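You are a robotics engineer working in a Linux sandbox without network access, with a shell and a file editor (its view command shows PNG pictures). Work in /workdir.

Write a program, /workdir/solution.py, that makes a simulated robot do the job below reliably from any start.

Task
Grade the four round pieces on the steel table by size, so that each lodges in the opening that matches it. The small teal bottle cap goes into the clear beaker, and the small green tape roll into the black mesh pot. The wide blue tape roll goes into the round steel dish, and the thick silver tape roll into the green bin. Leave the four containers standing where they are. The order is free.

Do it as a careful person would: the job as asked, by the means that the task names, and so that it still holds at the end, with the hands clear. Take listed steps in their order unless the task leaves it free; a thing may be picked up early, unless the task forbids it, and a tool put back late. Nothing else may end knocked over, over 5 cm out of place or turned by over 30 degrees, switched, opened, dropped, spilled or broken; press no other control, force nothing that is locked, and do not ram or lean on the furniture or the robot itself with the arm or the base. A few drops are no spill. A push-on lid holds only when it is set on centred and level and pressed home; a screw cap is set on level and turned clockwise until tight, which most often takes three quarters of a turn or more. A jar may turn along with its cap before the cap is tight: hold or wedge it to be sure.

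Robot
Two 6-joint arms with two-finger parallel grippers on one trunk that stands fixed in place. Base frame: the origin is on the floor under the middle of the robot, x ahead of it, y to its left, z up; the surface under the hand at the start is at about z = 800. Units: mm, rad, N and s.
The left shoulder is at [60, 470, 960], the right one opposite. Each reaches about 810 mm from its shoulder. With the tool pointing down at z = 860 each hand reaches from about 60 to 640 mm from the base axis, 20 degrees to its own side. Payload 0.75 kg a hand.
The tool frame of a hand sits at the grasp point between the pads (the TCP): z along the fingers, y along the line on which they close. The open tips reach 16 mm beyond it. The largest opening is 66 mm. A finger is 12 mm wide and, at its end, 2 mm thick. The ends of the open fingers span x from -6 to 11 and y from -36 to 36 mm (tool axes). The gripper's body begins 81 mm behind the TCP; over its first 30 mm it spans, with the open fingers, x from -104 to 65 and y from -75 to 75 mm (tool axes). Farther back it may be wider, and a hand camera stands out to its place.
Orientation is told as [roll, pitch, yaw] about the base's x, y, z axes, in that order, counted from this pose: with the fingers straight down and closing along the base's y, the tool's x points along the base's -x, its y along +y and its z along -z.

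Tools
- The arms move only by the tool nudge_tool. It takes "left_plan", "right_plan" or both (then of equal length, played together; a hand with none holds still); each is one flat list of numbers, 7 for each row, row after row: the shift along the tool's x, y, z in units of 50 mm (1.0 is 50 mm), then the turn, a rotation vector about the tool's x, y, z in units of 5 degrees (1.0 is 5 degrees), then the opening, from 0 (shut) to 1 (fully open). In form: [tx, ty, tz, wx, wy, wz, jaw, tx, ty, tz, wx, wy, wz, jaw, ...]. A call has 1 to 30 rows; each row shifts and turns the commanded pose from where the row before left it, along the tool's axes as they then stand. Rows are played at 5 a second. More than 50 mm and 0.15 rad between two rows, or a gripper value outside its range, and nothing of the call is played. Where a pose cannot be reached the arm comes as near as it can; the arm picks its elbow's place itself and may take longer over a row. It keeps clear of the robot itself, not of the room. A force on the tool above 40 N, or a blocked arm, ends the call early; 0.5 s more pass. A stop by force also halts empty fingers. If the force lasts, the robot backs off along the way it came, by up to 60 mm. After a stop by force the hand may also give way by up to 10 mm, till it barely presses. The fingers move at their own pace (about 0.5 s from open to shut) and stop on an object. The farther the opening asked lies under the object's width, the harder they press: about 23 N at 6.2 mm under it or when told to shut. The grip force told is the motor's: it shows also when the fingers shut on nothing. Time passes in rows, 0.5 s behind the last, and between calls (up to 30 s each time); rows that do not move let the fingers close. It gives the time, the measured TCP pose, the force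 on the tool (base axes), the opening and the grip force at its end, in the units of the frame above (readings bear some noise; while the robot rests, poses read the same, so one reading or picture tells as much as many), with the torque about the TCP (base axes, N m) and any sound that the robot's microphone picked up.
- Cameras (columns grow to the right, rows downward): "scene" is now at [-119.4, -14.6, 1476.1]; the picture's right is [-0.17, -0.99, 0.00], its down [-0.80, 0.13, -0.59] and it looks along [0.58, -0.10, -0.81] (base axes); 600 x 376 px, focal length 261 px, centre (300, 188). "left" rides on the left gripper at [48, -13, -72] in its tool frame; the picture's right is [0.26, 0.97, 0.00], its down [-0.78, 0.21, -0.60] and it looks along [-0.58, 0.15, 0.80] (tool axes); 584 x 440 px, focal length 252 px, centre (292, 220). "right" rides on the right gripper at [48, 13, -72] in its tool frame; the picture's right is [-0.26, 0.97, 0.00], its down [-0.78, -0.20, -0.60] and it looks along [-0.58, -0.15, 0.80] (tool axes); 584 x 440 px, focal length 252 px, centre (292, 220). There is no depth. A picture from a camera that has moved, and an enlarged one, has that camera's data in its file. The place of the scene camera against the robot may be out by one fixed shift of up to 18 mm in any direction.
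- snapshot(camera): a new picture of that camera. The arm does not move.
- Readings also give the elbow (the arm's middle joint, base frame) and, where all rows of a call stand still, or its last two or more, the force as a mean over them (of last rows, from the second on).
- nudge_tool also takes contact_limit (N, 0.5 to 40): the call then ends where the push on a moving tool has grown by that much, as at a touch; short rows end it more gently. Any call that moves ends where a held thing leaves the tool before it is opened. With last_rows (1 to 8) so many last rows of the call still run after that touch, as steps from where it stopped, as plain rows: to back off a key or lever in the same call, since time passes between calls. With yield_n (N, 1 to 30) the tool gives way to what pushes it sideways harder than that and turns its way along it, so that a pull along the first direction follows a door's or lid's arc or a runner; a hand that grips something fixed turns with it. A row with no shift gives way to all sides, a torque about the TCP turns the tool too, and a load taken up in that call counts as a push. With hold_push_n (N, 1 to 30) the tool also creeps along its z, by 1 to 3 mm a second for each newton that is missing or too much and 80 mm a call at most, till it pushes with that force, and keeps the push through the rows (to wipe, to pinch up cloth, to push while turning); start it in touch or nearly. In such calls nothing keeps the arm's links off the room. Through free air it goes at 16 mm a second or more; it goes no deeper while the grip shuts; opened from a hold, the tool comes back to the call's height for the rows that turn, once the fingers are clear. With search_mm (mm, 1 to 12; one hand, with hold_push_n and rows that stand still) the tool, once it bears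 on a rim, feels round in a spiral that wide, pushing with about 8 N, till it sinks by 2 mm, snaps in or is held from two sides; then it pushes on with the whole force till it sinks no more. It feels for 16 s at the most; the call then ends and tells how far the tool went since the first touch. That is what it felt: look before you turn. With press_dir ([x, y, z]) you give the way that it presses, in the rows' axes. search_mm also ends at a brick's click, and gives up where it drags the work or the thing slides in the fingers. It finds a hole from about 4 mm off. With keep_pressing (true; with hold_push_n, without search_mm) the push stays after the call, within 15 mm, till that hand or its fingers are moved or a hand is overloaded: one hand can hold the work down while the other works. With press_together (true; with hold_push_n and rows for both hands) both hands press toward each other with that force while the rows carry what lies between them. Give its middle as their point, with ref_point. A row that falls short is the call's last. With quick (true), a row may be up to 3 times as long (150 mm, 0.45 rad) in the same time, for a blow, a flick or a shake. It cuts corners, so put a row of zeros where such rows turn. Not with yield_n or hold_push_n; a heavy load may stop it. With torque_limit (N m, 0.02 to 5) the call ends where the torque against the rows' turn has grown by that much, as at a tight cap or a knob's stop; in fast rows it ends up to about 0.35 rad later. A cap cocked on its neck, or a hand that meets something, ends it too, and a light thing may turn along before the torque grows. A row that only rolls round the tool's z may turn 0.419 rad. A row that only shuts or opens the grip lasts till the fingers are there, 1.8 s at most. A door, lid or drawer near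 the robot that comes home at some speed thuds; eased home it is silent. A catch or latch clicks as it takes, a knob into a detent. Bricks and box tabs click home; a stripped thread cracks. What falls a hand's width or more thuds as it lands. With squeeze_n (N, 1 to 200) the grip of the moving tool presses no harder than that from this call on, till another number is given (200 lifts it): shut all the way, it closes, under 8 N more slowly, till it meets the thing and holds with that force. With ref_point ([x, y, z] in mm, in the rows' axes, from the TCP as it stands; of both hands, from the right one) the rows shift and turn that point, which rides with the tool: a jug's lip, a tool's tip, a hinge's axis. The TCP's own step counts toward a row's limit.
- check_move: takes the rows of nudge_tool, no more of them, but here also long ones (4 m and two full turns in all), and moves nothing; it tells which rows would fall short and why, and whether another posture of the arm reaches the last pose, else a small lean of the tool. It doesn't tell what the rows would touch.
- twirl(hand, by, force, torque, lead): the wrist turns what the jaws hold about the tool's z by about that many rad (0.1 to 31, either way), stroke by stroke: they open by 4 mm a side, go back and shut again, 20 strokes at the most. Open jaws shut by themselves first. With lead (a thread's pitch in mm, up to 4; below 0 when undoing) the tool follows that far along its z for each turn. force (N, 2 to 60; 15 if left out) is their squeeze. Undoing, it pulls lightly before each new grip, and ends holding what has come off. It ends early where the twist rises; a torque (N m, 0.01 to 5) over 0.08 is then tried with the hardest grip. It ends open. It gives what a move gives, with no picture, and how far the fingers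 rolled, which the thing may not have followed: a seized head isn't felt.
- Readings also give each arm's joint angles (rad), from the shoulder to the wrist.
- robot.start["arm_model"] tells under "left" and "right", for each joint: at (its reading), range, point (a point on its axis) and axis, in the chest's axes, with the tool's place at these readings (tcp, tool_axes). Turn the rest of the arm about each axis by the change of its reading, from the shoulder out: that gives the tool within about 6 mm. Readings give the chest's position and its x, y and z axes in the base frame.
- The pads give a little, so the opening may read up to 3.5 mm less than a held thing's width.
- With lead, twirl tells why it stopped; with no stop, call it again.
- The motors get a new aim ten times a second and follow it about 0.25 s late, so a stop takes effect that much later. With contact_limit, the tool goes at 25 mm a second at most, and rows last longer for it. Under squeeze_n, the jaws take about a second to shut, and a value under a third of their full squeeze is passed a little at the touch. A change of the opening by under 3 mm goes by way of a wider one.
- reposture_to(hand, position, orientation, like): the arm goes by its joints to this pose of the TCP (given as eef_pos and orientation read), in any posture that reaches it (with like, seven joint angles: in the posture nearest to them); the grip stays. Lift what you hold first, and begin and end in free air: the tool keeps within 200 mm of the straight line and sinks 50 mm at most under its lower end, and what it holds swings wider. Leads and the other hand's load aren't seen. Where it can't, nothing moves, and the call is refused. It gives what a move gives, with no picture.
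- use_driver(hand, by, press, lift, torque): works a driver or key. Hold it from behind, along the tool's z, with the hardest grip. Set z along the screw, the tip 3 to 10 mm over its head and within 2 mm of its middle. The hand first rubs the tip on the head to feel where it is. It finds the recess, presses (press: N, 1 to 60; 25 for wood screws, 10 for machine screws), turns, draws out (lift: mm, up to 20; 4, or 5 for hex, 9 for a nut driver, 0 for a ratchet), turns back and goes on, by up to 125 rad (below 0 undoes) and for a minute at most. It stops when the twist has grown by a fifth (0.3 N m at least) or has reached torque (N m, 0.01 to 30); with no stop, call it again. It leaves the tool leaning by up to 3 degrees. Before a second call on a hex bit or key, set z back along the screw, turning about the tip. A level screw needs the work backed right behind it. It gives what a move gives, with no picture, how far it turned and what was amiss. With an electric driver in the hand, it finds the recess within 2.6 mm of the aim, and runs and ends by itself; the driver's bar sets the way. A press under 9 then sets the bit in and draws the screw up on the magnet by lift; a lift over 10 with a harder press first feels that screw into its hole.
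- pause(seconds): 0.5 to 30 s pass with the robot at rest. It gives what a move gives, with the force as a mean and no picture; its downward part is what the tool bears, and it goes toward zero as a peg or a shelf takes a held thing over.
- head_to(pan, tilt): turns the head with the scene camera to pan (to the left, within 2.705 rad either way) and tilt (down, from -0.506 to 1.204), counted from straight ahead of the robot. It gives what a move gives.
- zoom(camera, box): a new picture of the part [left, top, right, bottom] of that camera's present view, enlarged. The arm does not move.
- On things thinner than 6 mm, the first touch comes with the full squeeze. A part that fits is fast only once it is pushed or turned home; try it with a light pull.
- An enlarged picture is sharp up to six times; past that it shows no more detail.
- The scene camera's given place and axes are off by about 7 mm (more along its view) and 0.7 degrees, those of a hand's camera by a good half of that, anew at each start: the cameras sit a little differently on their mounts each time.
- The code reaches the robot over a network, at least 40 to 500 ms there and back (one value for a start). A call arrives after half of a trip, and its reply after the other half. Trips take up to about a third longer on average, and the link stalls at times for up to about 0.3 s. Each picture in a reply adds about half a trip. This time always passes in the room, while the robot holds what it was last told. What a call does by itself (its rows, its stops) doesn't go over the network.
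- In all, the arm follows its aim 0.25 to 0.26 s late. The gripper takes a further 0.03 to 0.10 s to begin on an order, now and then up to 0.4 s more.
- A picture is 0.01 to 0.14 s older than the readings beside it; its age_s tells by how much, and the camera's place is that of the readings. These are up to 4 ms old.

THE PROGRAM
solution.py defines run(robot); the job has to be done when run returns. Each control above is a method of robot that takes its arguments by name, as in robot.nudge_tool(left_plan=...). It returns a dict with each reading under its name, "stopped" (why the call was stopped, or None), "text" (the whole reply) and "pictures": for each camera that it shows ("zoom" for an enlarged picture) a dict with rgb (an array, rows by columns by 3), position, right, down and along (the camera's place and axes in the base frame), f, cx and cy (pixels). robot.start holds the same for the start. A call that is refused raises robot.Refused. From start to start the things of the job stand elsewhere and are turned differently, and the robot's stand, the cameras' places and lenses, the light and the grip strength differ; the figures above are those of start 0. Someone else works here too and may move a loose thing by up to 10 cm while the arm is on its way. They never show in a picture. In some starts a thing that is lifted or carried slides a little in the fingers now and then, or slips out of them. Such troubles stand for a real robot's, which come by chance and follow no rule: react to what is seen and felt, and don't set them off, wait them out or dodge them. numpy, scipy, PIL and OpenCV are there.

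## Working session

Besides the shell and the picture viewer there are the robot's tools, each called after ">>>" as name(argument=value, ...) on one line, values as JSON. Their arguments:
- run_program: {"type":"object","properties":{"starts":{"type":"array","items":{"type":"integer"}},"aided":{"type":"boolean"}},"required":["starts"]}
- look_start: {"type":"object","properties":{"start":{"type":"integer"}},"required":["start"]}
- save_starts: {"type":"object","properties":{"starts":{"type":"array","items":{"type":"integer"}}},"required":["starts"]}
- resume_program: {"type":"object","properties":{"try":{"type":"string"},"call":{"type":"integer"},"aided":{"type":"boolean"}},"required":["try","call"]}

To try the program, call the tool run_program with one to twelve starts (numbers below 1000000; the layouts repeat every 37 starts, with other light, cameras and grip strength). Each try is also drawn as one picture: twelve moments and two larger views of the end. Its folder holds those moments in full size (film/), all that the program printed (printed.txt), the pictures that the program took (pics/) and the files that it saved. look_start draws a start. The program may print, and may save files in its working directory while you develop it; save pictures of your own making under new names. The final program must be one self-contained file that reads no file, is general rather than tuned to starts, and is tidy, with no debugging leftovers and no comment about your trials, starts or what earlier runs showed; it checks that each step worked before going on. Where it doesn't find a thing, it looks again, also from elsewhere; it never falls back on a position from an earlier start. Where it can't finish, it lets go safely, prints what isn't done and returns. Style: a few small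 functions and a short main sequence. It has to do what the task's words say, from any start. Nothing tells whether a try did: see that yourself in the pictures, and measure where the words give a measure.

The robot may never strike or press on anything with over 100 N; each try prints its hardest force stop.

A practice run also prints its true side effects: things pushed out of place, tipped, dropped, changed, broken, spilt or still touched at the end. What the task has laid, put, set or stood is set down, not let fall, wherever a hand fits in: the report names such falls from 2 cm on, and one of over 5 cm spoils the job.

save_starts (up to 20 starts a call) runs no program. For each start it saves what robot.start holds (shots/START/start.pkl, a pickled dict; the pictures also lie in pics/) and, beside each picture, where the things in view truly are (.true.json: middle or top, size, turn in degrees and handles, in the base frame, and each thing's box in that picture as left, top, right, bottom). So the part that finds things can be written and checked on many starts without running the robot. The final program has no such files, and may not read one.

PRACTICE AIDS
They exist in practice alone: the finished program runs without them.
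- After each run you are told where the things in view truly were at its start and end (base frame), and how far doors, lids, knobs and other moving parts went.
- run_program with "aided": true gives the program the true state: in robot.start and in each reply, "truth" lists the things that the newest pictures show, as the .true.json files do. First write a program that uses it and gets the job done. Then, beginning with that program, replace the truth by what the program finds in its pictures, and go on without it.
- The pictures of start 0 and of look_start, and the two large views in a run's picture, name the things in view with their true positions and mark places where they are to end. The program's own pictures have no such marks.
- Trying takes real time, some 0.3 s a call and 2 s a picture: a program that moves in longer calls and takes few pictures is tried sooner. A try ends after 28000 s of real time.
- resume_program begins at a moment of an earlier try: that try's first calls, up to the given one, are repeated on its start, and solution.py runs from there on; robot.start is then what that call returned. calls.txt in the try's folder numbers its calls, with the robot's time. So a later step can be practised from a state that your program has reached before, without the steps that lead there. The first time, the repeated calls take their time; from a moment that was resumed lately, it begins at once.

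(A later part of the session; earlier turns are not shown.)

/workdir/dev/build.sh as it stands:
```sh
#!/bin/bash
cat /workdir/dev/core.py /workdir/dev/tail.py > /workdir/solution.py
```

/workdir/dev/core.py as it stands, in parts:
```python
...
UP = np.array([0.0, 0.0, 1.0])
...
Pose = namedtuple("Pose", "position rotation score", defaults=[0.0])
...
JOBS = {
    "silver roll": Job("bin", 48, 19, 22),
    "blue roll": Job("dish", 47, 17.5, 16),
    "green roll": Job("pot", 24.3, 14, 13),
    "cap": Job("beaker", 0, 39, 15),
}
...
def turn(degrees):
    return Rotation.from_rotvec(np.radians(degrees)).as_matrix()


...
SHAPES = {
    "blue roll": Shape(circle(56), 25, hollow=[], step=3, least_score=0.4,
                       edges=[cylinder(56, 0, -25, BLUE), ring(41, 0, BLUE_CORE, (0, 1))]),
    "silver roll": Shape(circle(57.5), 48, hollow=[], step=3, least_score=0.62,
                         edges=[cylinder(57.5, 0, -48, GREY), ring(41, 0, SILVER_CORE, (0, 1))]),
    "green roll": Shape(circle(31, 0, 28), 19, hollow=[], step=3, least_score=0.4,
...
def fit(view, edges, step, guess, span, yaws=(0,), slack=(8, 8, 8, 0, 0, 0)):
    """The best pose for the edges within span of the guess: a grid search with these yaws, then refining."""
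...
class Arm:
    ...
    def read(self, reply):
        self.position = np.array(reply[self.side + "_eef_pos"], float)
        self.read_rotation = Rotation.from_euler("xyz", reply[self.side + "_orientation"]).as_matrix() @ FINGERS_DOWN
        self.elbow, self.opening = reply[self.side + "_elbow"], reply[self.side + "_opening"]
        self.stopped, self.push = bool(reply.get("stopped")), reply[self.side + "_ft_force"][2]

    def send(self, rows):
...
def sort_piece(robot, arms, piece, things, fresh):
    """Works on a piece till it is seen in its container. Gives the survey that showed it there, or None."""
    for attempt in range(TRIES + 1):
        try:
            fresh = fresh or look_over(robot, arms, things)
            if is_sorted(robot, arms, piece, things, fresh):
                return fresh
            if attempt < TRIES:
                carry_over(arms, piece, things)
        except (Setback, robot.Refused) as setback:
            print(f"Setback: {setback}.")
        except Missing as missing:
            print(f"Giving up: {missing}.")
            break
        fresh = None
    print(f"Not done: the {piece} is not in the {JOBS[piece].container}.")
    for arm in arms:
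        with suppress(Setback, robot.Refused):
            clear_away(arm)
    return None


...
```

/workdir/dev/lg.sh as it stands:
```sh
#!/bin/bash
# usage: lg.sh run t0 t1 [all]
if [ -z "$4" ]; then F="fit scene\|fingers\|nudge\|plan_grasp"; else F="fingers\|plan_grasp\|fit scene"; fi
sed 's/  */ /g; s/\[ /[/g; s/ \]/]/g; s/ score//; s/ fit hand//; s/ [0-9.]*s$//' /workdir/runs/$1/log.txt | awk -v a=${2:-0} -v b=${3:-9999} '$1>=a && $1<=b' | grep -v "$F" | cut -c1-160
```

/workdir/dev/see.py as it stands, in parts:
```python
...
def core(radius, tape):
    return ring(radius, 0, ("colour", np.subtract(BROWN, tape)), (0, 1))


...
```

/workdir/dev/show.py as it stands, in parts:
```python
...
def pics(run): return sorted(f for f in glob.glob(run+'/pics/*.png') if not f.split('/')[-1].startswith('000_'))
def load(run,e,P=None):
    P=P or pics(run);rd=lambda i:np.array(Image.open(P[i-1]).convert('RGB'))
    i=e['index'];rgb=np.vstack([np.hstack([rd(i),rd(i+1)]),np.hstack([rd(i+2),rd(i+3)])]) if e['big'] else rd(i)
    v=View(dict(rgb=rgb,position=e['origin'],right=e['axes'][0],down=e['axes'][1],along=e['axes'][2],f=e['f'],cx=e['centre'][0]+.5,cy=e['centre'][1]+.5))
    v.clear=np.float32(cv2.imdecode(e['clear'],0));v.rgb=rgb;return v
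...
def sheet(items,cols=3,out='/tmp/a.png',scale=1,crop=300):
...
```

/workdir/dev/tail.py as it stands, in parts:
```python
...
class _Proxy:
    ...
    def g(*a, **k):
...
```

```bash
cd /workdir; f() { grep -A$3 "CHECK $2" runs/$1/log.txt | sed 's/  */ /g; s/\[ /[/g; s/ \]/]/g; s/ score//; s/ fit hand//; s/ [0-9.]*s$//'| grep -v "homed\|fingers" | cut -c1-140 ; echo; }; f 023_start193 pot 14; f 023_start189 beaker 14; f 023_start195 beaker 14
```

```text
228.6 #141 CHECK pot grip [3.5 -23.7 2.7] want [-2. 0. -25.1] believed [-2.6 0.6 35.3] ERROR [0.6 0.4 1.7]
231.0 #142 nudge r 4 [551.3 -44.6 945.] [38. -3.8 -49.] F [4.7 2.6 5.6] open 13.7 grip 27.9 
232.4 #143 nudge r 4 [551.6 -44.6 934.9] [37.9 -3.8 -49.2] F [3.8 2.8 5.6] open 13.7 grip 28.1 
233.9 #144 nudge r 4 [551. -44.3 922.2] [37.2 -3.8 -48.9] F [-4.5 -5.5 1.4] open 13.7 grip 28.5 
235.4 #145 nudge r 4 [551. -45. 910.3] [37.6 -3.8 -49.2] F [3.8 1.4 5.9] open 13.7 grip 28.1 
236.8 #146 nudge r 4 [550.9 -44.6 898.9] [37.7 -3.8 -49.2] F [3.5 1.5 6.4] open 13.7 grip 28.4 
238.1 #147 nudge r 2 [549.7 -44.6 892.] [37.1 -3.6 -49.1] F [-9.4 -8. 0.8] open 13.7 grip 28.3 
238.1 #148 pic49 green roll 0.54 [534.9 -51.7 873.5] moved [0.5 -0.1 -0.4] vs true [-7.1 4.3 -23.5]
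238.1 #148 pic49 pot 0.58 [540. -48.4 893.5] moved [-2.8 0.4 -2.1] vs true [-4. 8.6 -4.5]
238.1 #148 let_go
240.5 #149 nudge r 3 [550.6 -44.6 892.8] [37.1 -4. -48.8] F [3.9 3. 6.3] open 22.3 grip 0.1 
241.9 #150 nudge r 3 [550.5 -44.5 892.4] [37.2 -4. -48.8] F [2.5 2.2 4.8] open 0.0 grip 20.3 
243.4 #151 nudge r 4 [551.3 -41.7 981.3] [38. -3.6 -49.1] F [0.5 0.7 -8.4] open 0.0 grip 20.1 
247.3 #152 nudge r 16 [218.8 -402.5 1128.] [-3. -1.9 0.] F [6.4 4.9 6.8] open 66.0 grip 0.1 
248.4 #153 nudge r 2 [219.1 -402.9 1114.] [-5.2 1.9 0.5] F [1.7 -0.2 4.] open 66.0 grip 0.1 

317.3 #183 CHECK beaker grip [3.9 0.3 -2.] want [4.1 -4.1 -7.3] believed [5.2 -5. 27.7] ERROR [2.8 -0. -3.7]
319.9 #184 nudge l 4 [427.7 67.9 919.1] [0.9 -10. -47.8] F [1.9 -2.2 5.5] open 38.1 grip 21.3 
321.5 #185 nudge l 4 [426.7 67.7 907.] [0.9 -10.5 -48.] F [2.3 -2.2 5.6] open 38.1 grip 21.3 
323.0 #186 nudge l 3 [426.6 67.7 894.7] [1. -9.6 -48.5] F [-6.2 7.4 2.9] open 38.1 grip 20.8 
323.0 #187 pic60 cap 0.70 [424.5 70.4 895.5] moved [0.1 0.2 -0.4] vs true [-0.5 -1.6 -1.5]
323.0 #187 pic60 beaker 0.58 [420.4 73.8 894.5] moved [-0.8 -0.2 2.3] vs true [0.4 -3.2 -0.5]
323.0 #187 let_go
330.1 #188 nudge l 3 [426.9 67.5 894.7] [1. -9.6 -48.5] F [-2.5 2.7 4.7] open 38.8 grip 0.1 
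331.7 #189 nudge l 3 [426.9 67.6 894.5] [1. -9.6 -48.5] F [-4.3 3.6 2.6] open 38.1 grip 19.7 
338.0 #190 nudge l 3 [427.3 67.3 894.4] [1. -9.6 -48.5] F [-3.1 2.8 3.7] open 38.8 grip 0.1 
339.4 #191 nudge l 3 [429.6 65.8 900.] [1.2 -10. -48.5] F [0.1 -0.9 -8.8] open 38.8 grip 0.0 
341.1 #192 nudge l 3 [430.6 65.2 903.3] [1.2 -10.2 -48.5] F [5. -6. -4.3] open 38.1 grip 19.9 
342.7 #193 nudge l 3 [430.7 64.6 903.8] [1.2 -10.4 -48.5] F [10.1 -12.6 -1.7] open 45.6 grip 0.1 
343.9 #194 nudge l 2 [429.8 65.6 908.8] [1.2 -10.5 -48.5] F [6.5 -6.2 -5.] open 45.6 grip 0.0 
345.5 #195 nudge l 3 [429.3 65.3 909.7] [1. -10.4 -48.5] F [4.6 -6.2 -4.9] open 0.0 grip 15.2 

378.2 #202 CHECK beaker grip [2.1 -2.8 0.3] want [0. 0. 1.7] believed [-0.8 1.2 29.8] ERROR [2.8 -0.2 -0.8]
380.9 #203 nudge l 4 [584.7 12.8 929.] [4.1 -58.5 -44.1] F [3.5 -5.4 5.6] open 37.9 grip 31.4 
382.7 #204 nudge l 4 [583.5 14.8 917.8] [4.7 -58. -44.6] F [5.1 -4.1 4.8] open 37.9 grip 31.4 
384.4 #205 nudge l 3 [583. 15.4 906.3] [5.1 -57.9 -45.] F [-4.6 5.6 6.1] open 37.9 grip 32.4 
384.4 #206 pic70 cap 0.53 [580.3 14.6 904.5] moved [0.5 0.6 -0.] vs true [-17.7 -6.4 -17.5]
384.4 #206 pic70 beaker 0.24 [591.4 7.6 895.3] moved [3.1 -2.6 -0.] vs true [-5.6 -12.4 -0.7]
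384.4 #210 fit scene pic71 beaker 0.39 [594.2 27.3 896.3] moved [-3.3 0.9 2.3] vs true [-2.8 7.3 0.3]
384.4 #210 let_go
389.8 #211 nudge l 3 [583.5 15.1 907.9] [5.1 -58.1 -44.9] F [-1. 1.2 5.4] open 45.8 grip 0.0 
391.7 #212 nudge l 3 [583.2 16.3 905.1] [4.7 -57.7 -44.3] F [-1.5 2.2 3.2] open 0.0 grip 25.6 
393.3 #213 nudge l 4 [584.8 15.4 983.5] [4.9 -58. -44.4] F [-3. 2.9 -9.2] open 0.0 grip 25.8 
397.6 #214 nudge l 17 [219.9 404.4 1125.6] [-1.9 -5. 0.2] F [4.2 -2.5 1.8] open 65.8 grip 0.0 
398.9 #215 nudge l 2 [219.7 401.1 1119.7] [1. -3.2 -0.1] F [2.9 1.6 6.5] open 65.8 grip 0.1 
398.9 #215 survey
398.9 #219 fit scene pic75 blue roll 0.54 [637.4 266.7 826.3] moved vs true [14.4 10.7 -12.7]
```

```bash
cd /workdir/dev; python3 - <<'E'
from show import *
sheet([('/workdir/runs/023_start189',60),('/workdir/runs/023_start195',70)],2,crop=330,scale=1.2)
E
cd ..; for r in runs/02[013]_start*; do awk -v r=$r '/let_go/{n=0;t=$1;on=1;next} on&&/nudge/{n++; for(i=1;i<=NF;i++) if($i=="open") o=$(i+1); if(n==1&&$1-t>3.5&&0) print r,t,o; if(o<5||n>12){ if(n>2) print r,t,n; on=0}} /survey/{on=0}' $r/log.txt; done
```

```text
runs/020_start118 319.3 5
runs/020_start122 215.0 5
runs/021_start118 190.7 5
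runs/021_start121 185.9 5
runs/021_start127 290.2 5
runs/021_start129 196.8 5
runs/023_start189 254.6 5
runs/023_start189 323.0 8
runs/023_start192 218.4 5
```

View /tmp/a.png

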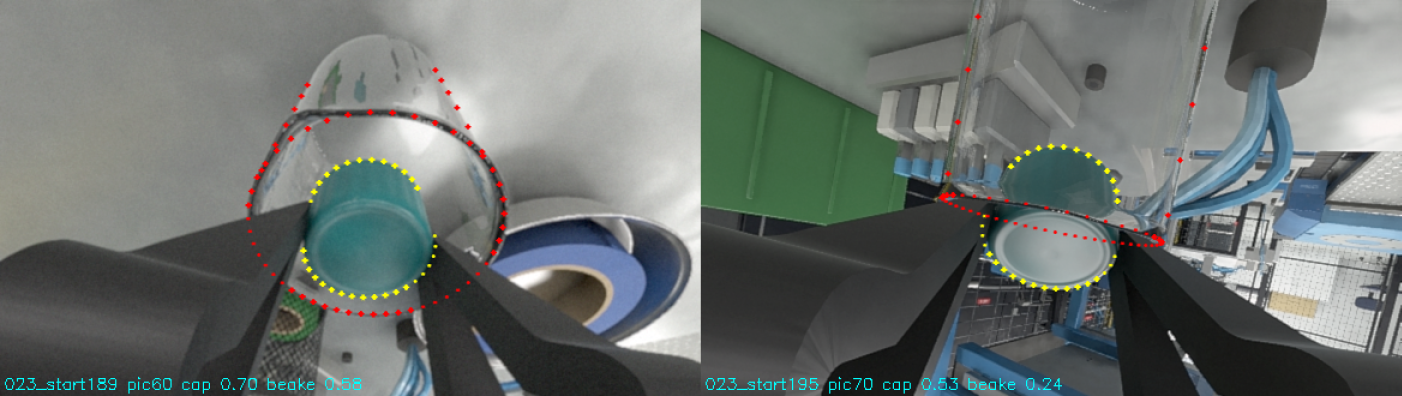

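>>> run_program(starts=[185,187,194,196,197,198,199,200,201,202,203,204], aided=true)

```text
start 185: the program ran to its end; ended at 263 s after 183 calls; force stops 0; side effects: none; picture: runs/024_start185/film.png
truly, at the start (base frame, mm): lid middle [400.0, -81.0, 812.0], turned -90.0 degrees; lab beaker middle [506.0, -71.0, 847.0], turned 103.0 degrees; insulating tape middle [406.0, -177.0, 809.0], turned 131.0 degrees; pen pot middle [606.0, -190.0, 849.0], turned 35.0 degrees; masking tape middle [395.0, 94.0, 812.0], turned 62.0 degrees; steel parts dish middle [593.0, 181.0, 821.0], turned 38.0 degrees; duct tape middle [416.0, -307.0, 824.0], turned 14.0 degrees; green parts bin middle [655.0, -456.0, 862.0], turned -27.0 degrees
truly, at the end (base frame, mm): lab beaker middle [506.0, -69.0, 847.0], turned 103.0 degrees; insulating tape middle [609.0, -186.0, 813.0], turned 23.0 degrees; pen pot middle [606.0, -187.0, 849.0], turned 30.0 degrees; masking tape middle [592.0, 180.0, 826.0], turned 69.0 degrees; steel parts dish middle [593.0, 180.0, 821.0], turned 37.0 degrees; duct tape middle [644.0, -460.0, 828.0], turned -29.0 degrees; green parts bin middle [655.0, -456.0, 862.0], turned -27.0 degrees
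clock 263 real 553 calls 183

start 187: the program ran to its end; ended at 323 s after 208 calls; force stops 0; side effects: none; picture: runs/024_start187/film.png
truly, at the start (base frame, mm): lid middle [350.0, 39.0, 812.0], turned -90.0 degrees; lab beaker middle [562.0, 58.0, 847.0], turned 171.0 degrees; insulating tape middle [381.0, -165.0, 809.0], turned -63.0 degrees; pen pot middle [514.0, -60.0, 849.0], turned -64.0 degrees; masking tape middle [336.0, 280.0, 812.0], turned 129.0 degrees; steel parts dish middle [542.0, 250.0, 821.0], turned -60.0 degrees; duct tape middle [354.0, -299.0, 824.0], turned -85.0 degrees; green parts bin middle [611.0, -336.0, 862.0], turned -177.0 degrees
truly, at the end (base frame, mm): lid middle [565.0, 53.0, 816.0], turned -72.0 degrees; lab beaker middle [561.0, 57.0, 847.0], turned 171.0 degrees; insulating tape middle [513.0, -57.0, 813.0], turned -153.0 degrees; pen pot middle [514.0, -59.0, 849.0], turned -65.0 degrees; masking tape middle [544.0, 249.0, 826.0], turned 96.0 degrees; steel parts dish middle [542.0, 250.0, 821.0], turned -60.0 degrees; duct tape middle [610.0, -327.0, 828.0], turned -86.0 degrees; green parts bin middle [611.0, -336.0, 862.0], turned -177.0 degrees
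Setback: the silver roll is no longer under the hand.
Setback: the blue roll slipped out of the fingers.
Setback: the left hand was stopped on its way.
clock 323 real 671 calls 208

start 194: the program ran to its end; ended at 253 s after 171 calls; force stops 0; side effects: none; picture: runs/024_start194/film.png
truly, at the start (base frame, mm): lid middle [350.0, 161.0, 812.0], turned -90.0 degrees; lab beaker middle [470.0, 173.0, 847.0], turned -90.0 degrees; insulating tape middle [357.0, -19.0, 809.0], turned -46.0 degrees; pen pot middle [477.0, 75.0, 849.0], turned 2.0 degrees; masking tape middle [335.0, 301.0, 812.0], turned 98.0 degrees; steel parts dish middle [499.0, 312.0, 821.0], turned -85.0 degrees; duct tape middle [324.0, -185.0, 824.0], turned 24.0 degrees; green parts bin middle [516.0, -168.0, 862.0], turned 10.0 degrees
truly, at the end (base frame, mm): lid middle [468.0, 170.0, 816.0], turned 10.0 degrees; lab beaker middle [469.0, 173.0, 847.0], turned -90.0 degrees; insulating tape middle [478.0, 68.0, 813.0], turned 36.0 degrees; pen pot middle [477.0, 73.0, 849.0], turned 4.0 degrees; masking tape middle [496.0, 315.0, 826.0], turned 114.0 degrees; steel parts dish middle [499.0, 312.0, 821.0], turned -85.0 degrees; duct tape middle [523.0, -200.0, 828.0], turned 1.0 degrees; green parts bin middle [516.0, -168.0, 862.0], turned 10.0 degrees
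clock 252 real 539 calls 171

start 196: the program ran to its end; ended at 262 s after 170 calls; force stops 0; side effects: none; picture: runs/024_start196/film.png
truly, at the start (base frame, mm): lid middle [315.0, 70.0, 812.0], turned -90.0 degrees; lab beaker middle [430.0, 149.0, 847.0], turned -104.0 degrees; insulating tape middle [391.0, -17.0, 809.0], turned -99.0 degrees; pen pot middle [522.0, -30.0, 849.0], turned -5.0 degrees; masking tape middle [311.0, 265.0, 812.0], turned -91.0 degrees; steel parts dish middle [582.0, 235.0, 821.0], turned -102.0 degrees; duct tape middle [315.0, -268.0, 824.0], turned 178.0 degrees; green parts bin middle [524.0, -340.0, 862.0], turned 134.0 degrees
truly, at the end (base frame, mm): lid middle [430.0, 147.0, 816.0], turned -89.0 degrees; lab beaker middle [430.0, 149.0, 847.0], turned -104.0 degrees; insulating tape middle [526.0, -31.0, 813.0], turned -172.0 degrees; pen pot middle [523.0, -28.0, 849.0], turned -5.0 degrees; masking tape middle [581.0, 236.0, 826.0], turned -117.0 degrees; steel parts dish middle [581.0, 235.0, 821.0], turned -102.0 degrees; duct tape middle [501.0, -367.0, 828.0], turned 94.0 degrees; green parts bin middle [524.0, -340.0, 862.0], turned 134.0 degrees
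clock 261 real 524 calls 170

start 197: the program ran to its end; ended at 307 s after 202 calls; force stops 0; side effects: none; picture: runs/024_start197/film.png
truly, at the start (base frame, mm): lid middle [300.0, -12.0, 812.0], turned -90.0 degrees; lab beaker middle [531.0, -78.0, 847.0], turned -67.0 degrees; insulating tape middle [299.0, -108.0, 809.0], turned 125.0 degrees; pen pot middle [402.0, -86.0, 849.0], turned -79.0 degrees; masking tape middle [268.0, 161.0, 812.0], turned -3.0 degrees; steel parts dish middle [454.0, 247.0, 821.0], turned 100.0 degrees; duct tape middle [270.0, -335.0, 824.0], turned -79.0 degrees; green parts bin middle [506.0, -332.0, 862.0], turned 107.0 degrees
truly, at the end (base frame, mm): lab beaker middle [531.0, -78.0, 847.0], turned -67.0 degrees; insulating tape middle [407.0, -89.0, 813.0], turned 58.0 degrees; pen pot middle [403.0, -89.0, 849.0], turned -79.0 degrees; masking tape middle [456.0, 252.0, 826.0], turned 21.0 degrees; steel parts dish middle [454.0, 247.0, 821.0], turned 100.0 degrees; duct tape middle [471.0, -347.0, 828.0], turned -180.0 degrees; green parts bin middle [506.0, -332.0, 862.0], turned 107.0 degrees
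clock 307 real 632 calls 202

start 198: the program ran to its end; ended at 275 s after 172 calls; force stops 0; side effects: none; picture: runs/024_start198/film.png
truly, at the start (base frame, mm): lid middle [300.0, 3.0, 812.0], turned -90.0 degrees; lab beaker middle [521.0, -44.0, 847.0], turned 6.0 degrees; insulating tape middle [246.0, -108.0, 809.0], turned 83.0 degrees; pen pot middle [392.0, -91.0, 849.0], turned -170.0 degrees; masking tape middle [308.0, 188.0, 812.0], turned -102.0 degrees; steel parts dish middle [603.0, 155.0, 821.0], turned 43.0 degrees; duct tape middle [299.0, -365.0, 824.0], turned -82.0 degrees; green parts bin middle [529.0, -338.0, 862.0], turned -34.0 degrees
truly, at the end (base frame, mm): lab beaker middle [520.0, -43.0, 847.0], turned 6.0 degrees; insulating tape middle [390.0, -88.0, 813.0], turned 10.0 degrees; pen pot middle [392.0, -90.0, 849.0], turned -170.0 degrees; masking tape middle [604.0, 157.0, 826.0], turned -125.0 degrees; steel parts dish middle [603.0, 155.0, 821.0], turned 43.0 degrees; duct tape middle [514.0, -365.0, 828.0], turned -150.0 degrees; green parts bin middle [529.0, -338.0, 862.0], turned -34.0 degrees
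clock 274 real 550 calls 172

start 199: the program ran to its end; ended at 260 s after 166 calls; force stops 0; side effects: none; picture: runs/024_start199/film.png
truly, at the start (base frame, mm): lid middle [350.0, -42.0, 812.0], turned -90.0 degrees; lab beaker middle [583.0, -33.0, 847.0], turned 150.0 degrees; insulating tape middle [343.0, -120.0, 809.0], turned 135.0 degrees; pen pot middle [454.0, -163.0, 849.0], turned -18.0 degrees; masking tape middle [341.0, 120.0, 812.0], turned -47.0 degrees; steel parts dish middle [543.0, 154.0, 821.0], turned -176.0 degrees; duct tape middle [344.0, -448.0, 824.0], turned 44.0 degrees; green parts bin middle [534.0, -345.0, 862.0], turned 1.0 degrees
truly, at the end (base frame, mm): lab beaker middle [582.0, -32.0, 847.0], turned 149.0 degrees; insulating tape middle [460.0, -161.0, 813.0], turned 31.0 degrees; pen pot middle [457.0, -162.0, 849.0], turned -18.0 degrees; masking tape middle [549.0, 156.0, 826.0], turned -25.0 degrees; steel parts dish middle [543.0, 154.0, 821.0], turned -176.0 degrees; duct tape middle [544.0, -382.0, 828.0], turned 44.0 degrees; green parts bin middle [534.0, -345.0, 862.0], turned 1.0 degrees
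clock 259 real 560 calls 166

start 200: the program ran to its end; ended at 282 s after 185 calls; force stops 0; side effects: none; picture: runs/024_start200/film.png
truly, at the start (base frame, mm): lid middle [300.0, 50.0, 812.0], turned -90.0 degrees; lab beaker middle [397.0, 75.0, 847.0], turned -162.0 degrees; insulating tape middle [277.0, -116.0, 809.0], turned 174.0 degrees; pen pot middle [507.0, -49.0, 849.0], turned -131.0 degrees; masking tape middle [277.0, 231.0, 812.0], turned -150.0 degrees; steel parts dish middle [578.0, 162.0, 821.0], turned 84.0 degrees; duct tape middle [296.0, -286.0, 824.0], turned -10.0 degrees; green parts bin middle [508.0, -323.0, 862.0], turned 82.0 degrees
truly, at the end (base frame, mm): lid middle [396.0, 76.0, 816.0], turned -95.0 degrees; lab beaker middle [397.0, 75.0, 847.0], turned -161.0 degrees; insulating tape middle [509.0, -48.0, 813.0], turned 63.0 degrees; pen pot middle [507.0, -49.0, 849.0], turned -131.0 degrees; masking tape middle [578.0, 164.0, 826.0], turned -149.0 degrees; steel parts dish middle [578.0, 162.0, 821.0], turned 84.0 degrees; duct tape middle [508.0, -318.0, 828.0], turned 30.0 degrees; green parts bin middle [508.0, -323.0, 862.0], turned 82.0 degrees
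Setback: the silver roll is no longer under the hand.
clock 282 real 609 calls 185

start 201: the program ran to its end; ended at 260 s after 178 calls; force stops 0; side effects: none; picture: runs/024_start201/film.png
truly, at the start (base frame, mm): lid middle [400.0, 14.0, 812.0], turned -90.0 degrees; lab beaker middle [527.0, 109.0, 847.0], turned 83.0 degrees; insulating tape middle [413.0, -81.0, 809.0], turned -151.0 degrees; pen pot middle [639.0, -45.0, 849.0], turned 164.0 degrees; masking tape middle [441.0, 233.0, 812.0], turned -8.0 degrees; steel parts dish middle [710.0, 126.0, 821.0], turned -43.0 degrees; duct tape middle [383.0, -316.0, 824.0], turned -112.0 degrees; green parts bin middle [594.0, -425.0, 862.0], turned -176.0 degrees
truly, at the end (base frame, mm): lid middle [534.0, 103.0, 816.0], turned -74.0 degrees; lab beaker middle [527.0, 109.0, 847.0], turned 83.0 degrees; insulating tape middle [640.0, -47.0, 813.0], turned 177.0 degrees; pen pot middle [639.0, -45.0, 849.0], turned 166.0 degrees; masking tape middle [707.0, 121.0, 826.0], turned -58.0 degrees; steel parts dish middle [710.0, 126.0, 821.0], turned -43.0 degrees; duct tape middle [588.0, -450.0, 828.0], turned -160.0 degrees; green parts bin middle [594.0, -425.0, 862.0], turned -176.0 degrees
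clock 259 real 546 calls 178

start 202: the program ran to its end; ended at 301 s after 172 calls; force stops 0; side effects: none; picture: runs/024_start202/film.png
truly, at the start (base frame, mm): lid middle [300.0, -57.0, 812.0], turned -90.0 degrees; lab beaker middle [525.0, -141.0, 847.0], turned -106.0 degrees; insulating tape middle [301.0, -142.0, 809.0], turned 14.0 degrees; pen pot middle [443.0, -26.0, 849.0], turned -57.0 degrees; masking tape middle [288.0, 92.0, 812.0], turned 13.0 degrees; steel parts dish middle [464.0, 227.0, 821.0], turned 89.0 degrees; duct tape middle [298.0, -421.0, 824.0], turned 17.0 degrees; green parts bin middle [543.0, -482.0, 862.0], turned 7.0 degrees
truly, at the end (base frame, mm): lab beaker middle [524.0, -141.0, 847.0], turned -106.0 degrees; insulating tape middle [445.0, -24.0, 813.0], turned -73.0 degrees; pen pot middle [444.0, -25.0, 849.0], turned -57.0 degrees; masking tape middle [465.0, 231.0, 826.0], turned 44.0 degrees; steel parts dish middle [464.0, 227.0, 821.0], turned 89.0 degrees; duct tape middle [547.0, -490.0, 828.0], turned 6.0 degrees; green parts bin middle [543.0, -482.0, 862.0], turned 7.0 degrees
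clock 300 real 594 calls 172

start 203: the program ran to its end; ended at 386 s after 222 calls; force stops 0; side effects: none; picture: runs/024_start203/film.png
truly, at the start (base frame, mm): lid middle [350.0, 114.0, 812.0], turned -90.0 degrees; lab beaker middle [560.0, 122.0, 847.0], turned 73.0 degrees; insulating tape middle [331.0, 17.0, 809.0], turned -45.0 degrees; pen pot middle [448.0, 72.0, 849.0], turned 64.0 degrees; masking tape middle [356.0, 212.0, 812.0], turned 79.0 degrees; steel parts dish middle [520.0, 264.0, 821.0], turned -90.0 degrees; duct tape middle [334.0, -149.0, 824.0], turned -69.0 degrees; green parts bin middle [532.0, -173.0, 862.0], turned 4.0 degrees
truly, at the end (base frame, mm): lab beaker middle [559.0, 121.0, 847.0], turned 73.0 degrees; insulating tape middle [445.0, 74.0, 835.0], turned 2.0 degrees; pen pot middle [448.0, 71.0, 849.0], turned 64.0 degrees; masking tape middle [519.0, 264.0, 826.0], turned 97.0 degrees; steel parts dish middle [520.0, 263.0, 821.0], turned -90.0 degrees; duct tape middle [532.0, -181.0, 828.0], turned -97.0 degrees; green parts bin middle [532.0, -173.0, 862.0], turned 4.0 degrees
Giving up: the cap is nowhere to be seen.
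Not done: the cap is not in the beaker.
clock 386 real 702 calls 222

start 204: the program ran to its end; ended at 257 s after 173 calls; force stops 0; side effects: none; picture: runs/024_start204/film.png
truly, at the start (base frame, mm): lid middle [350.0, -52.0, 812.0], turned -90.0 degrees; lab beaker middle [593.0, -39.0, 847.0], turned 8.0 degrees; insulating tape middle [431.0, -45.0, 809.0], turned -139.0 degrees; pen pot middle [538.0, -153.0, 849.0], turned -9.0 degrees; masking tape middle [356.0, 97.0, 812.0], turned -49.0 degrees; steel parts dish middle [581.0, 161.0, 821.0], turned -135.0 degrees; duct tape middle [331.0, -429.0, 824.0], turned -27.0 degrees; green parts bin middle [547.0, -389.0, 862.0], turned -165.0 degrees
truly, at the end (base frame, mm): lab beaker middle [593.0, -39.0, 847.0], turned 8.0 degrees; insulating tape middle [541.0, -153.0, 813.0], turned 132.0 degrees; pen pot middle [538.0, -153.0, 849.0], turned -9.0 degrees; masking tape middle [584.0, 160.0, 826.0], turned -48.0 degrees; steel parts dish middle [581.0, 161.0, 821.0], turned -135.0 degrees; duct tape middle [548.0, -427.0, 828.0], turned -37.0 degrees; green parts bin middle [547.0, -389.0, 862.0], turned -165.0 degrees
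clock 256 real 530 calls 173
```

```bash
cd /workdir; t=$(grep "CHECK beaker" runs/024_start203/log.txt | tail -1 | awk '{print $1-1}'); bash dev/lg.sh 024_start203 $t 400 all | grep -v "nudge . [0-9][0-9]" | cut -c1-140 | head -50; grep "fit scene.* cap" runs/024_start203/log.txt | tail -3;  for s in 185 187 194 196 197 198 199 200 201 202 203 204; do grep -h "CHECK bin" runs/024_start$s/log.txt | sed 's/  */ /g; s/\[ /[/g; s/ \]/]/g' | sed "s/.*ERROR/$s/" | tr '\n' ' '; done
```

```text
267.9 #159 nudge l 3 [557.8 119.9 937.5] [0.1 -31.3 -35.1] F [0.8 -1.4 5.6] open 37.8 grip 33.3 
267.9 #160 pic52 cap 0.75 [558.6 120.3 936.5] moved [-0.3 0.2 -0.2] vs true [-4.4 0.3 -8.5]
267.9 #160 pic52 beaker 0.71 [557.7 121.6 898.8] moved [-0.9 -0.5 0.7] vs true [-2.3 -0.4 3.8]
267.9 #160 homed beaker goal [558.7 119.5 906.2] off [0.2 0.3 -30.6]
267.9 #160 CHECK beaker grip [0.5 0.9 0.1] want [4.1 -4.1 -4.1] believed [3.8 -4.3 26.4] ERROR [-0.8 2.3 -0.4]
270.4 #161 nudge l 4 [558.1 121.2 924.8] [0.2 -31.9 -35.2] F [1.3 -2.1 5.] open 37.8 grip 32.8 
271.9 #162 nudge l 4 [559.7 120.4 913.7] [0.2 -31.9 -35.2] F [1.7 -1.4 6.1] open 37.8 grip 33.8 
273.2 #163 nudge l 3 [559.2 119.5 906.1] [0. -31.8 -35.6] F [2.1 -1.6 5.4] open 37.8 grip 33.1 
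273.2 #164 pic53 cap 0.78 [559.2 119.7 905.2] moved [-0.4 -0.4 -0.4] vs true [-4.8 0.7 -8.8]
273.2 #164 pic53 beaker 0.61 [557.8 122.5 897.1] moved [0.1 1. -1.7] vs true [-2.2 0.5 2.1]
273.2 #164 let_go
275.4 #165 nudge l 3 [559.3 119.3 904.4] [0. -32.2 -35.5] F [4.4 -4.1 5.6] open 45.8 grip 0.0 
277.2 #166 nudge l 3 [559.3 120. 903.6] [0.2 -32. -35.6] F [-0.7 1.3 2.5] open 0.0 grip 25.8 
278.7 #167 nudge l 4 [560.4 118.1 984.] [0. -32.7 -35.6] F [1.8 -1.6 -7.4] open 0.0 grip 25.9 
283.5 #169 nudge l 2 [216.3 400.6 1112.4] [-0.2 0.3 -0.1] F [-1.1 1.9 5.7] open 66.0 grip 0.2 
284.6 #170 nudge l 2 [221.8 398.9 1120.5] [-0.7 -2.5 -0.2] F [3.4 1. -4.2] open 66.0 grip 0.0 
284.6 #170 survey
284.6 #174 look_for cap
297.0 #176 pic58 cap 0.49 [543.3 124.1 840.1] moved [-15. 8.2 14.8] vs true [-5.7 -2.9 -8.9]
297.0 #176 pic58 cap 0.52 [546.2 109.9 816.6] moved [-12.1 -5.9 -4.4] vs true [-2.8 -17.1 -32.4]
305.2 #179 nudge l 2 [340.3 140.6 1020.6] [0.3 -1.3 -51.4] F [2. -3.1 -5.3] open 66.0 grip 0.0 
305.2 #180 pic59 cap 0.27 [413.8 62. 845.9] moved [66.6 -47.3 20.6] vs true [-135.2 -65. -3.1]
305.2 #180 pic59 cap 0.29 [399.7 82. 826.5] moved [52.5 -27.3 5.5] vs true [-149.3 -45. -22.5]
310.4 #182 nudge l 2 [218.8 400.1 1119.] [-0.7 -1.7 -0.6] F [-0.5 1.2 3.] open 66.0 grip 0.1 
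318.4 #188 nudge l 2 [217.4 218. 1022.8] [0.6 -1.9 -60.8] F [1.3 -2.3 -5.3] open 66.0 grip 0.0 
318.4 #189 pic64 cap 0.21 [240.5 233.3 821.1] moved [21.1 44.8 -4.2] vs true [-308.5 106.3 -27.9]
318.4 #189 pic64 cap 0.44 [194.1 189.6 821.1] moved [-25.4 1.1 0.] vs true [-354.9 62.6 -27.9]
323.6 #191 nudge l 2 [220. 400.1 1121.9] [-0.9 -2. 0.3] F [2.7 0. -7.2] open 66.0 grip 0.0 
325.5 #192 nudge r 6 [333.4 -449.4 1021.2] [-0.7 0.1 5.3] F [-1.1 1. 4.2] open 66.0 grip 0.1 
325.5 #193 pic65 cap 0.20 [256.7 -345.1 838.4] moved [-102.6 86.7 13.4] vs true [-292.3 -472.1 -10.6]
325.5 #193 pic65 cap 0.16 [386.3 -445.9 820.6] moved [27. -14.1 -0.] vs true [-162.7 -572.9 -28.4]
328.6 #194 nudge r 6 [218.6 -399.6 1112.8] [-1.4 0.8 -1.4] F [1.6 0.2 -8.5] open 66.0 grip 0.0 
329.8 #195 nudge r 2 [218.2 -399.7 1120.9] [-0.8 -0.3 -1.6] F [1.3 2.6 -8.6] open 66.0 grip 0.1 
332.9 #197 pic66 cap 0.19 [521.2 -284.2 837.7] moved [-58.1 147.6 12.7] vs true [-27.8 -411.2 -11.3]
332.9 #197 pic66 cap 0.14 [597.2 -427.2 818.5] moved [17.9 4.6 -2.1] vs true [48.2 -554.2 -30.5]
338.2 #199 nudge r 2 [218.1 -400.7 1119.4] [-1.3 0.4 -1.8] F [-1.7 1.1 6.6] open 66.0 grip 0.1 
340.7 #200 nudge r 9 [348.8 -215. 1016.5] [-0.4 1.4 41.9] F [-9.2 -8.8 -4.1] open 66.0 grip 0.0 
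341.8 #201 nudge r 2 [349.3 -207.9 1021.5] [-0.7 0.2 42.7] F [1.6 -0.7 -6.8] open 66.0 grip 0.1 
341.8 #202 pic67 cap 0.34 [220.8 -156.7 840.4] moved [-138.5 25.2 15.4] vs true [-328.2 -283.7 -8.6]
341.8 #202 pic67 cap 0.24 [389.2 -177.5 831.1] moved [29.9 4.3 10.5] vs true [-159.8 -304.5 -17.9]
345.7 #203 nudge r 9 [219.5 -402.9 1122.5] [0.7 -1.4 -1.5] F [7.8 5.4 7.4] open 66.0 grip 0.1 
348.8 #205 pic68 cap 0.26 [519.7 -168.5 845.4] moved [-59.6 13.4 20.5] vs true [-29.3 -295.5 -3.6]
348.8 #205 pic68 cap 0.49 [561.8 -199.2 811.8] moved [-17.5 -17.4 -8.8] vs true [12.8 -326.2 -37.2]
357.4 #208 nudge l 2 [352.7 89. 1018.1] [0.2 -0.8 -54.2] F [13.2 -18.7 5.4] open 66.0 grip 0.0 
357.4 #209 pic69 cap 0.30 [421.2 61.2 821.7] moved [64.4 5. -3.6] vs true [-127.8 -65.8 -27.3]
357.4 #209 pic69 cap 0.37 [402.1 60.7 815.9] moved [45.3 4.5 -5.1] vs true [-146.9 -66.3 -33.1]
362.9 #211 nudge l 2 [220.2 399.9 1117.2] [-0.8 -1.2 0.] F [-2. 2.4 -0.7] open 66.0 grip 0.0 
366.2 #213 pic70 cap 0.47 [542.4 124.1 843.] moved [-34.3 67.8 17.6] vs true [-6.6 -2.9 -6.]
366.2 #213 pic70 cap 0.44 [559. 114.6 820.8] moved [-17.7 58.4 -0.3] vs true [10. -12.4 -28.2]
372.9 #215 nudge l 7 [332. 315.1 1015.1] [-0.2 0.2 -31.6] F [-9.2 5.3 -3.4] open 66.0 grip 0.0 
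213.4 #133  fit scene pic42 cap score 0.88 [350.5 103.1 823.9] moved  vs true [  0.5 -10.9  -0.1] 0.4s
284.6 #174  fit scene pic54 cap score 0.47 [576.3 119.7 812.6] moved  vs true [ 27.3  -7.3 -36.4] 0.5s
310.4 #186  fit scene pic60 cap score 0.58 [222.7 182.3 820.3] moved  vs true [-326.3   55.3  -28.7] 2.7s
185 [-4.7 4.3 -1.1] 187 [-2. 0.8 -1.4] 194 [-1.7 0.9 1.3] 196 [-4.6 1.5 2.2] 197 [-3.2 2.4 -1.] 198 [2.9 5. 0.7] 199 [5.2 -2.2 -0.5] 200 [1.5 3.5 0.4] 201 [-7.9 11. -0.2] 202 [2.7 -7.6 0.2] 203 [-2.3 2.6 -1.7] 204 [-4.2 -3. -0.5] 
```

```bash
cd /workdir/dev; python3 - <<'E'
from show import *
run='/workdir/runs/024_start203';P=pics(run)
ims=[Image.open(P[i-1]).convert('RGB') for i in (58,70)]
a=ims[0].crop((150,20,430,230)).resize((784,588),Image.BICUBIC);b=ims[1].crop((150,20,430,230)).resize((784,588),Image.BICUBIC)
M=Image.new('RGB',(1568,588));M.paste(a,(0,0));M.paste(b,(784,0));M.save('/tmp/a.png')
L=pickle.load(open(run+'/log.pkl','rb'));print([t for t in L[-1]['truth'] if t['name']=='lid'],[t for e in L if e['index']==58 for t in e['truth'] if t['name']=='lid'][:1])
E
```

```text
[{'name': 'lid', 'centre': [549.0, 127.0, 824.0], 'size': [40.0, 40.0, 24.0], 'yaw': -115.0, 'tilt': 90, 'foot_top_z': [798.0, 849.0]}] [{'name': 'lid', 'centre': [549.0, 127.0, 824.0], 'size': [40.0, 40.0, 24.0], 'yaw': -115.0, 'tilt': 90, 'foot_top_z': [798.0, 849.0]}]
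```

View /tmp/a.png

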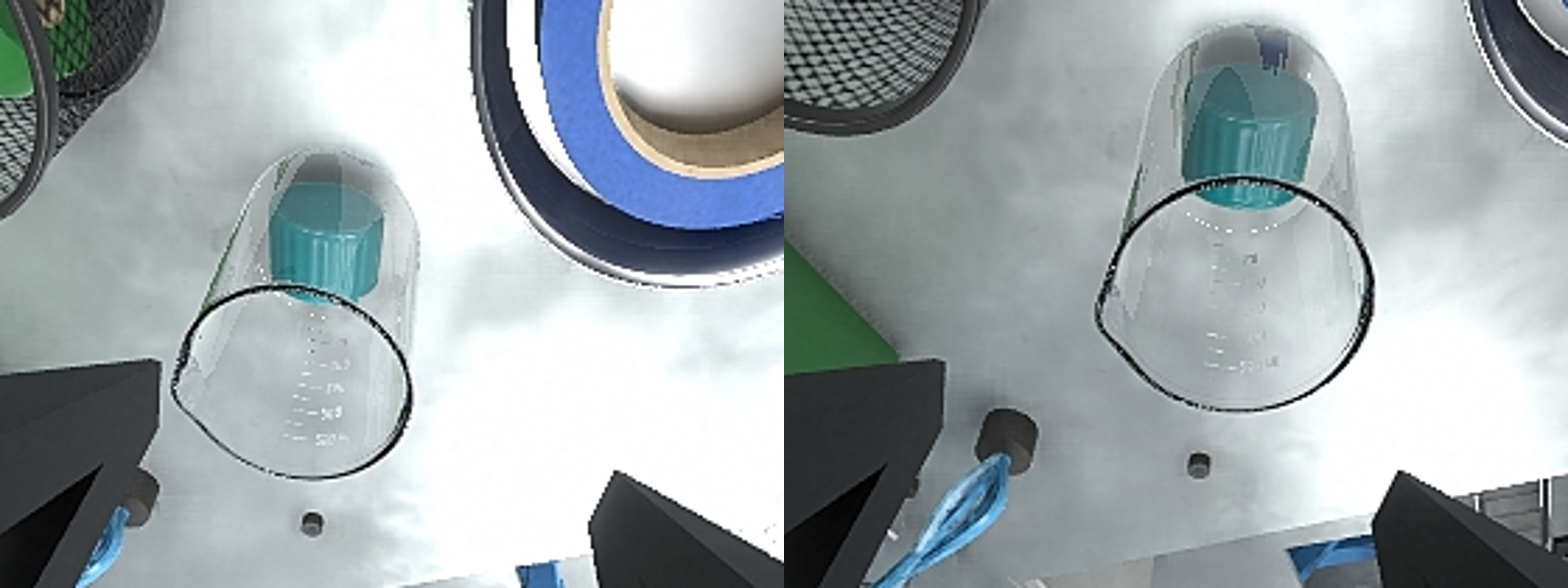

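```bash
cd /workdir/dev; cat > t_inside.py <<'E'
import glob,pickle,re,sys
from core import *
from show import load,pics
NAMES=dict(zip(['cap','beaker','green roll','pot','blue roll','dish','silver roll','bin'],['lid','lab beaker','insulating tape','pen pot','masking tape','steel parts dish','duct tape','green parts bin']))
res={}
for run in sorted(glob.glob('../runs/02[0134]_start*')):
    L=pickle.load(open(run+'/log.pkl','rb'));P=pics(run)
    for e in L:
        if e['big'] or e['name']=='fingers':continue
        n=e['name']
        if e['span'][0]==150 and n in JOBS:
            res.setdefault((n,'look'),[]).append(e['result'][2])
            continue
        if e['span'][0]==48 and n not in JOBS and e['result'][2]>SHAPES[n].least_score:
            piece=[p for p in JOBS if JOBS[p].container==n][0];sh=SHAPES[piece]
            v=load(run,e,P);g=Pose(e['result'][0]+(sh.height-SHAPES[n].height)*UP,np.eye(3))
            flat=fit(v,sh.edges,sh.step,g,(24,24,18))
            g2=Pose(g.position+(sh.outline.max()-sh.height)*UP,turn([90,0,0]))
            edge=fit(v,sh.edges,2*sh.step,g2,(24,24,0),range(0,360,15),(8,8,8,8,8,0))
            res.setdefault((piece,'empty flat'),[]).append(flat.score);res.setdefault((piece,'empty edge'),[]).append(edge.score)
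for k in sorted(res): 
    s=np.sort(res[k]);print(k,len(s),np.round(s[-6:] if 'empty' in k[1] else s[:24],2))
E
timeout 570 python3 t_inside.py
```

```text
('blue roll', 'empty edge') 52 [0.08 0.1  0.1  0.1  0.1  0.1 ]
('blue roll', 'empty flat') 52 [0.07 0.07 0.08 0.09 0.09 0.1 ]
('cap', 'empty edge') 47 [0.33 0.33 0.33 0.34 0.34 0.45]
('cap', 'empty flat') 47 [0.17 0.17 0.18 0.19 0.19 0.21]
('cap', 'look') 24 [0.19 0.19 0.2  0.21 0.23 0.24 0.26 0.27 0.29 0.3  0.3  0.31 0.32 0.34
 0.34 0.4  0.47 0.49 0.5  0.51 0.61 0.62 0.65 0.75]
('green roll', 'empty edge') 49 [0.05 0.05 0.05 0.06 0.1  0.12]
('green roll', 'empty flat') 49 [0.03 0.03 0.03 0.05 0.05 0.05]
('green roll', 'look') 1 [0.2]
('silver roll', 'empty edge') 62 [0.46 0.51 0.52 0.53 0.65 0.75]
('silver roll', 'empty flat') 62 [0.09 0.09 0.11 0.11 0.12 0.14]
('silver roll', 'look') 42 [0.68 0.69 0.71 0.72 0.73 0.75 0.75 0.75 0.75 0.76 0.76 0.76 0.76 0.76
 0.77 0.77 0.77 0.77 0.78 0.78 0.78 0.78 0.79 0.79]
```

```bash
cd /workdir; grep -B5 -A9 "SETBACK carry" runs/024_start187/log.txt | sed 's/  */ /g; s/\[ /[/g; s/ \]/]/g' | cut -c1-230
```

```text
139.4 #86 nudge l 2 [310. 236.7 826.4] [-1. -1.2 -35.4] F [2.6 -1.9 6.6] open 45.0 grip 0.1 
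140.9 #87 nudge l 3 [309.4 236.9 825.] [-1. -1. -35.5] F [-2.2 2.2 3.7] open 15.3 grip 19.9 
140.9 #87 place
140.9 #87 carry
142.9 #88 nudge l 6 [310.4 234.7 899.] [-1. -1.7 -35.6] F [0.4 -0.5 -9.4] open 0.0 grip 15.8 
142.9 #88 SETBACK carry the blue roll slipped out of the fingers
142.9 #88 SETBACK place the blue roll slipped out of the fingers
143.7 #89 nudge l 4 [310.8 234.4 900.3] [-1. -1.7 -35.6] F [3.3 -1.1 1.9] open 0.0 grip 15.3 stopped in row 1 (left hand): the held thing left the tool; the commanded pose is now the measured one
145.1 #90 nudge l 4 [309.8 234.9 971.5] [-0.8 -0.5 -35.8] F [1. -0.5 -8.1] open 0.0 grip 15.4 
146.1 #91 nudge l 2 [311.2 233.8 981.4] [-1.1 -1.2 -35.7] F [0. -1.8 -8.5] open 0.0 grip 15.9 
148.3 #92 nudge l 8 [215. 404. 1117.5] [-2.1 -0.5 0.2] F [1.1 -0.8 -6.5] open 66.0 grip 0.0 
149.3 #93 nudge l 2 [220.9 400.1 1119.1] [-1. -0.1 -0.1] F [-5.5 3.9 -9.8] open 66.0 grip 0.0 
149.3 #93 survey
149.3 #97 fit scene pic31 blue roll score 0.73 [332.2 259. 819.4] moved vs true [-8.8 -14. -5.6] 0.7s
149.3 #97 fit scene pic31 silver roll score 0.42 [598.3 -342.2 848.6] moved vs true [-11.7 -15.2 -3.4] 0.6s
```

```bash
cd /workdir; python3 - <<'E'
p='dev/core.py'; s=open(p).read()
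def rep(old,new):
    global s
    assert s.count(old)==1,(s.count(old),old); s=s.replace(old,new)
rep('''        self.stopped, self.push = bool(reply.get("stopped")), reply[self.side + "_ft_force"][2]
''','''        self.push, reason = reply[self.side + "_ft_force"][2], reply.get("stopped")
        self.stopped = bool(reason) and "left the tool" not in reason  # a slip is told by the opening
''')
rep('''    print(f"Not done: the {piece} is not in the {JOBS[piece].container}.")
''','''    print(f"Not done: the {piece} was not seen in the {JOBS[piece].container}.")
''')
open(p,'w').write(s)
E
cp dev/core.py solution.py; cp dev/core.py dev/core_v6.py; python3 -c "import solution"; grep -n "truth\|open(\|pickle" solution.py; awk 'length>120' solution.py
```

```text
(no output)
```

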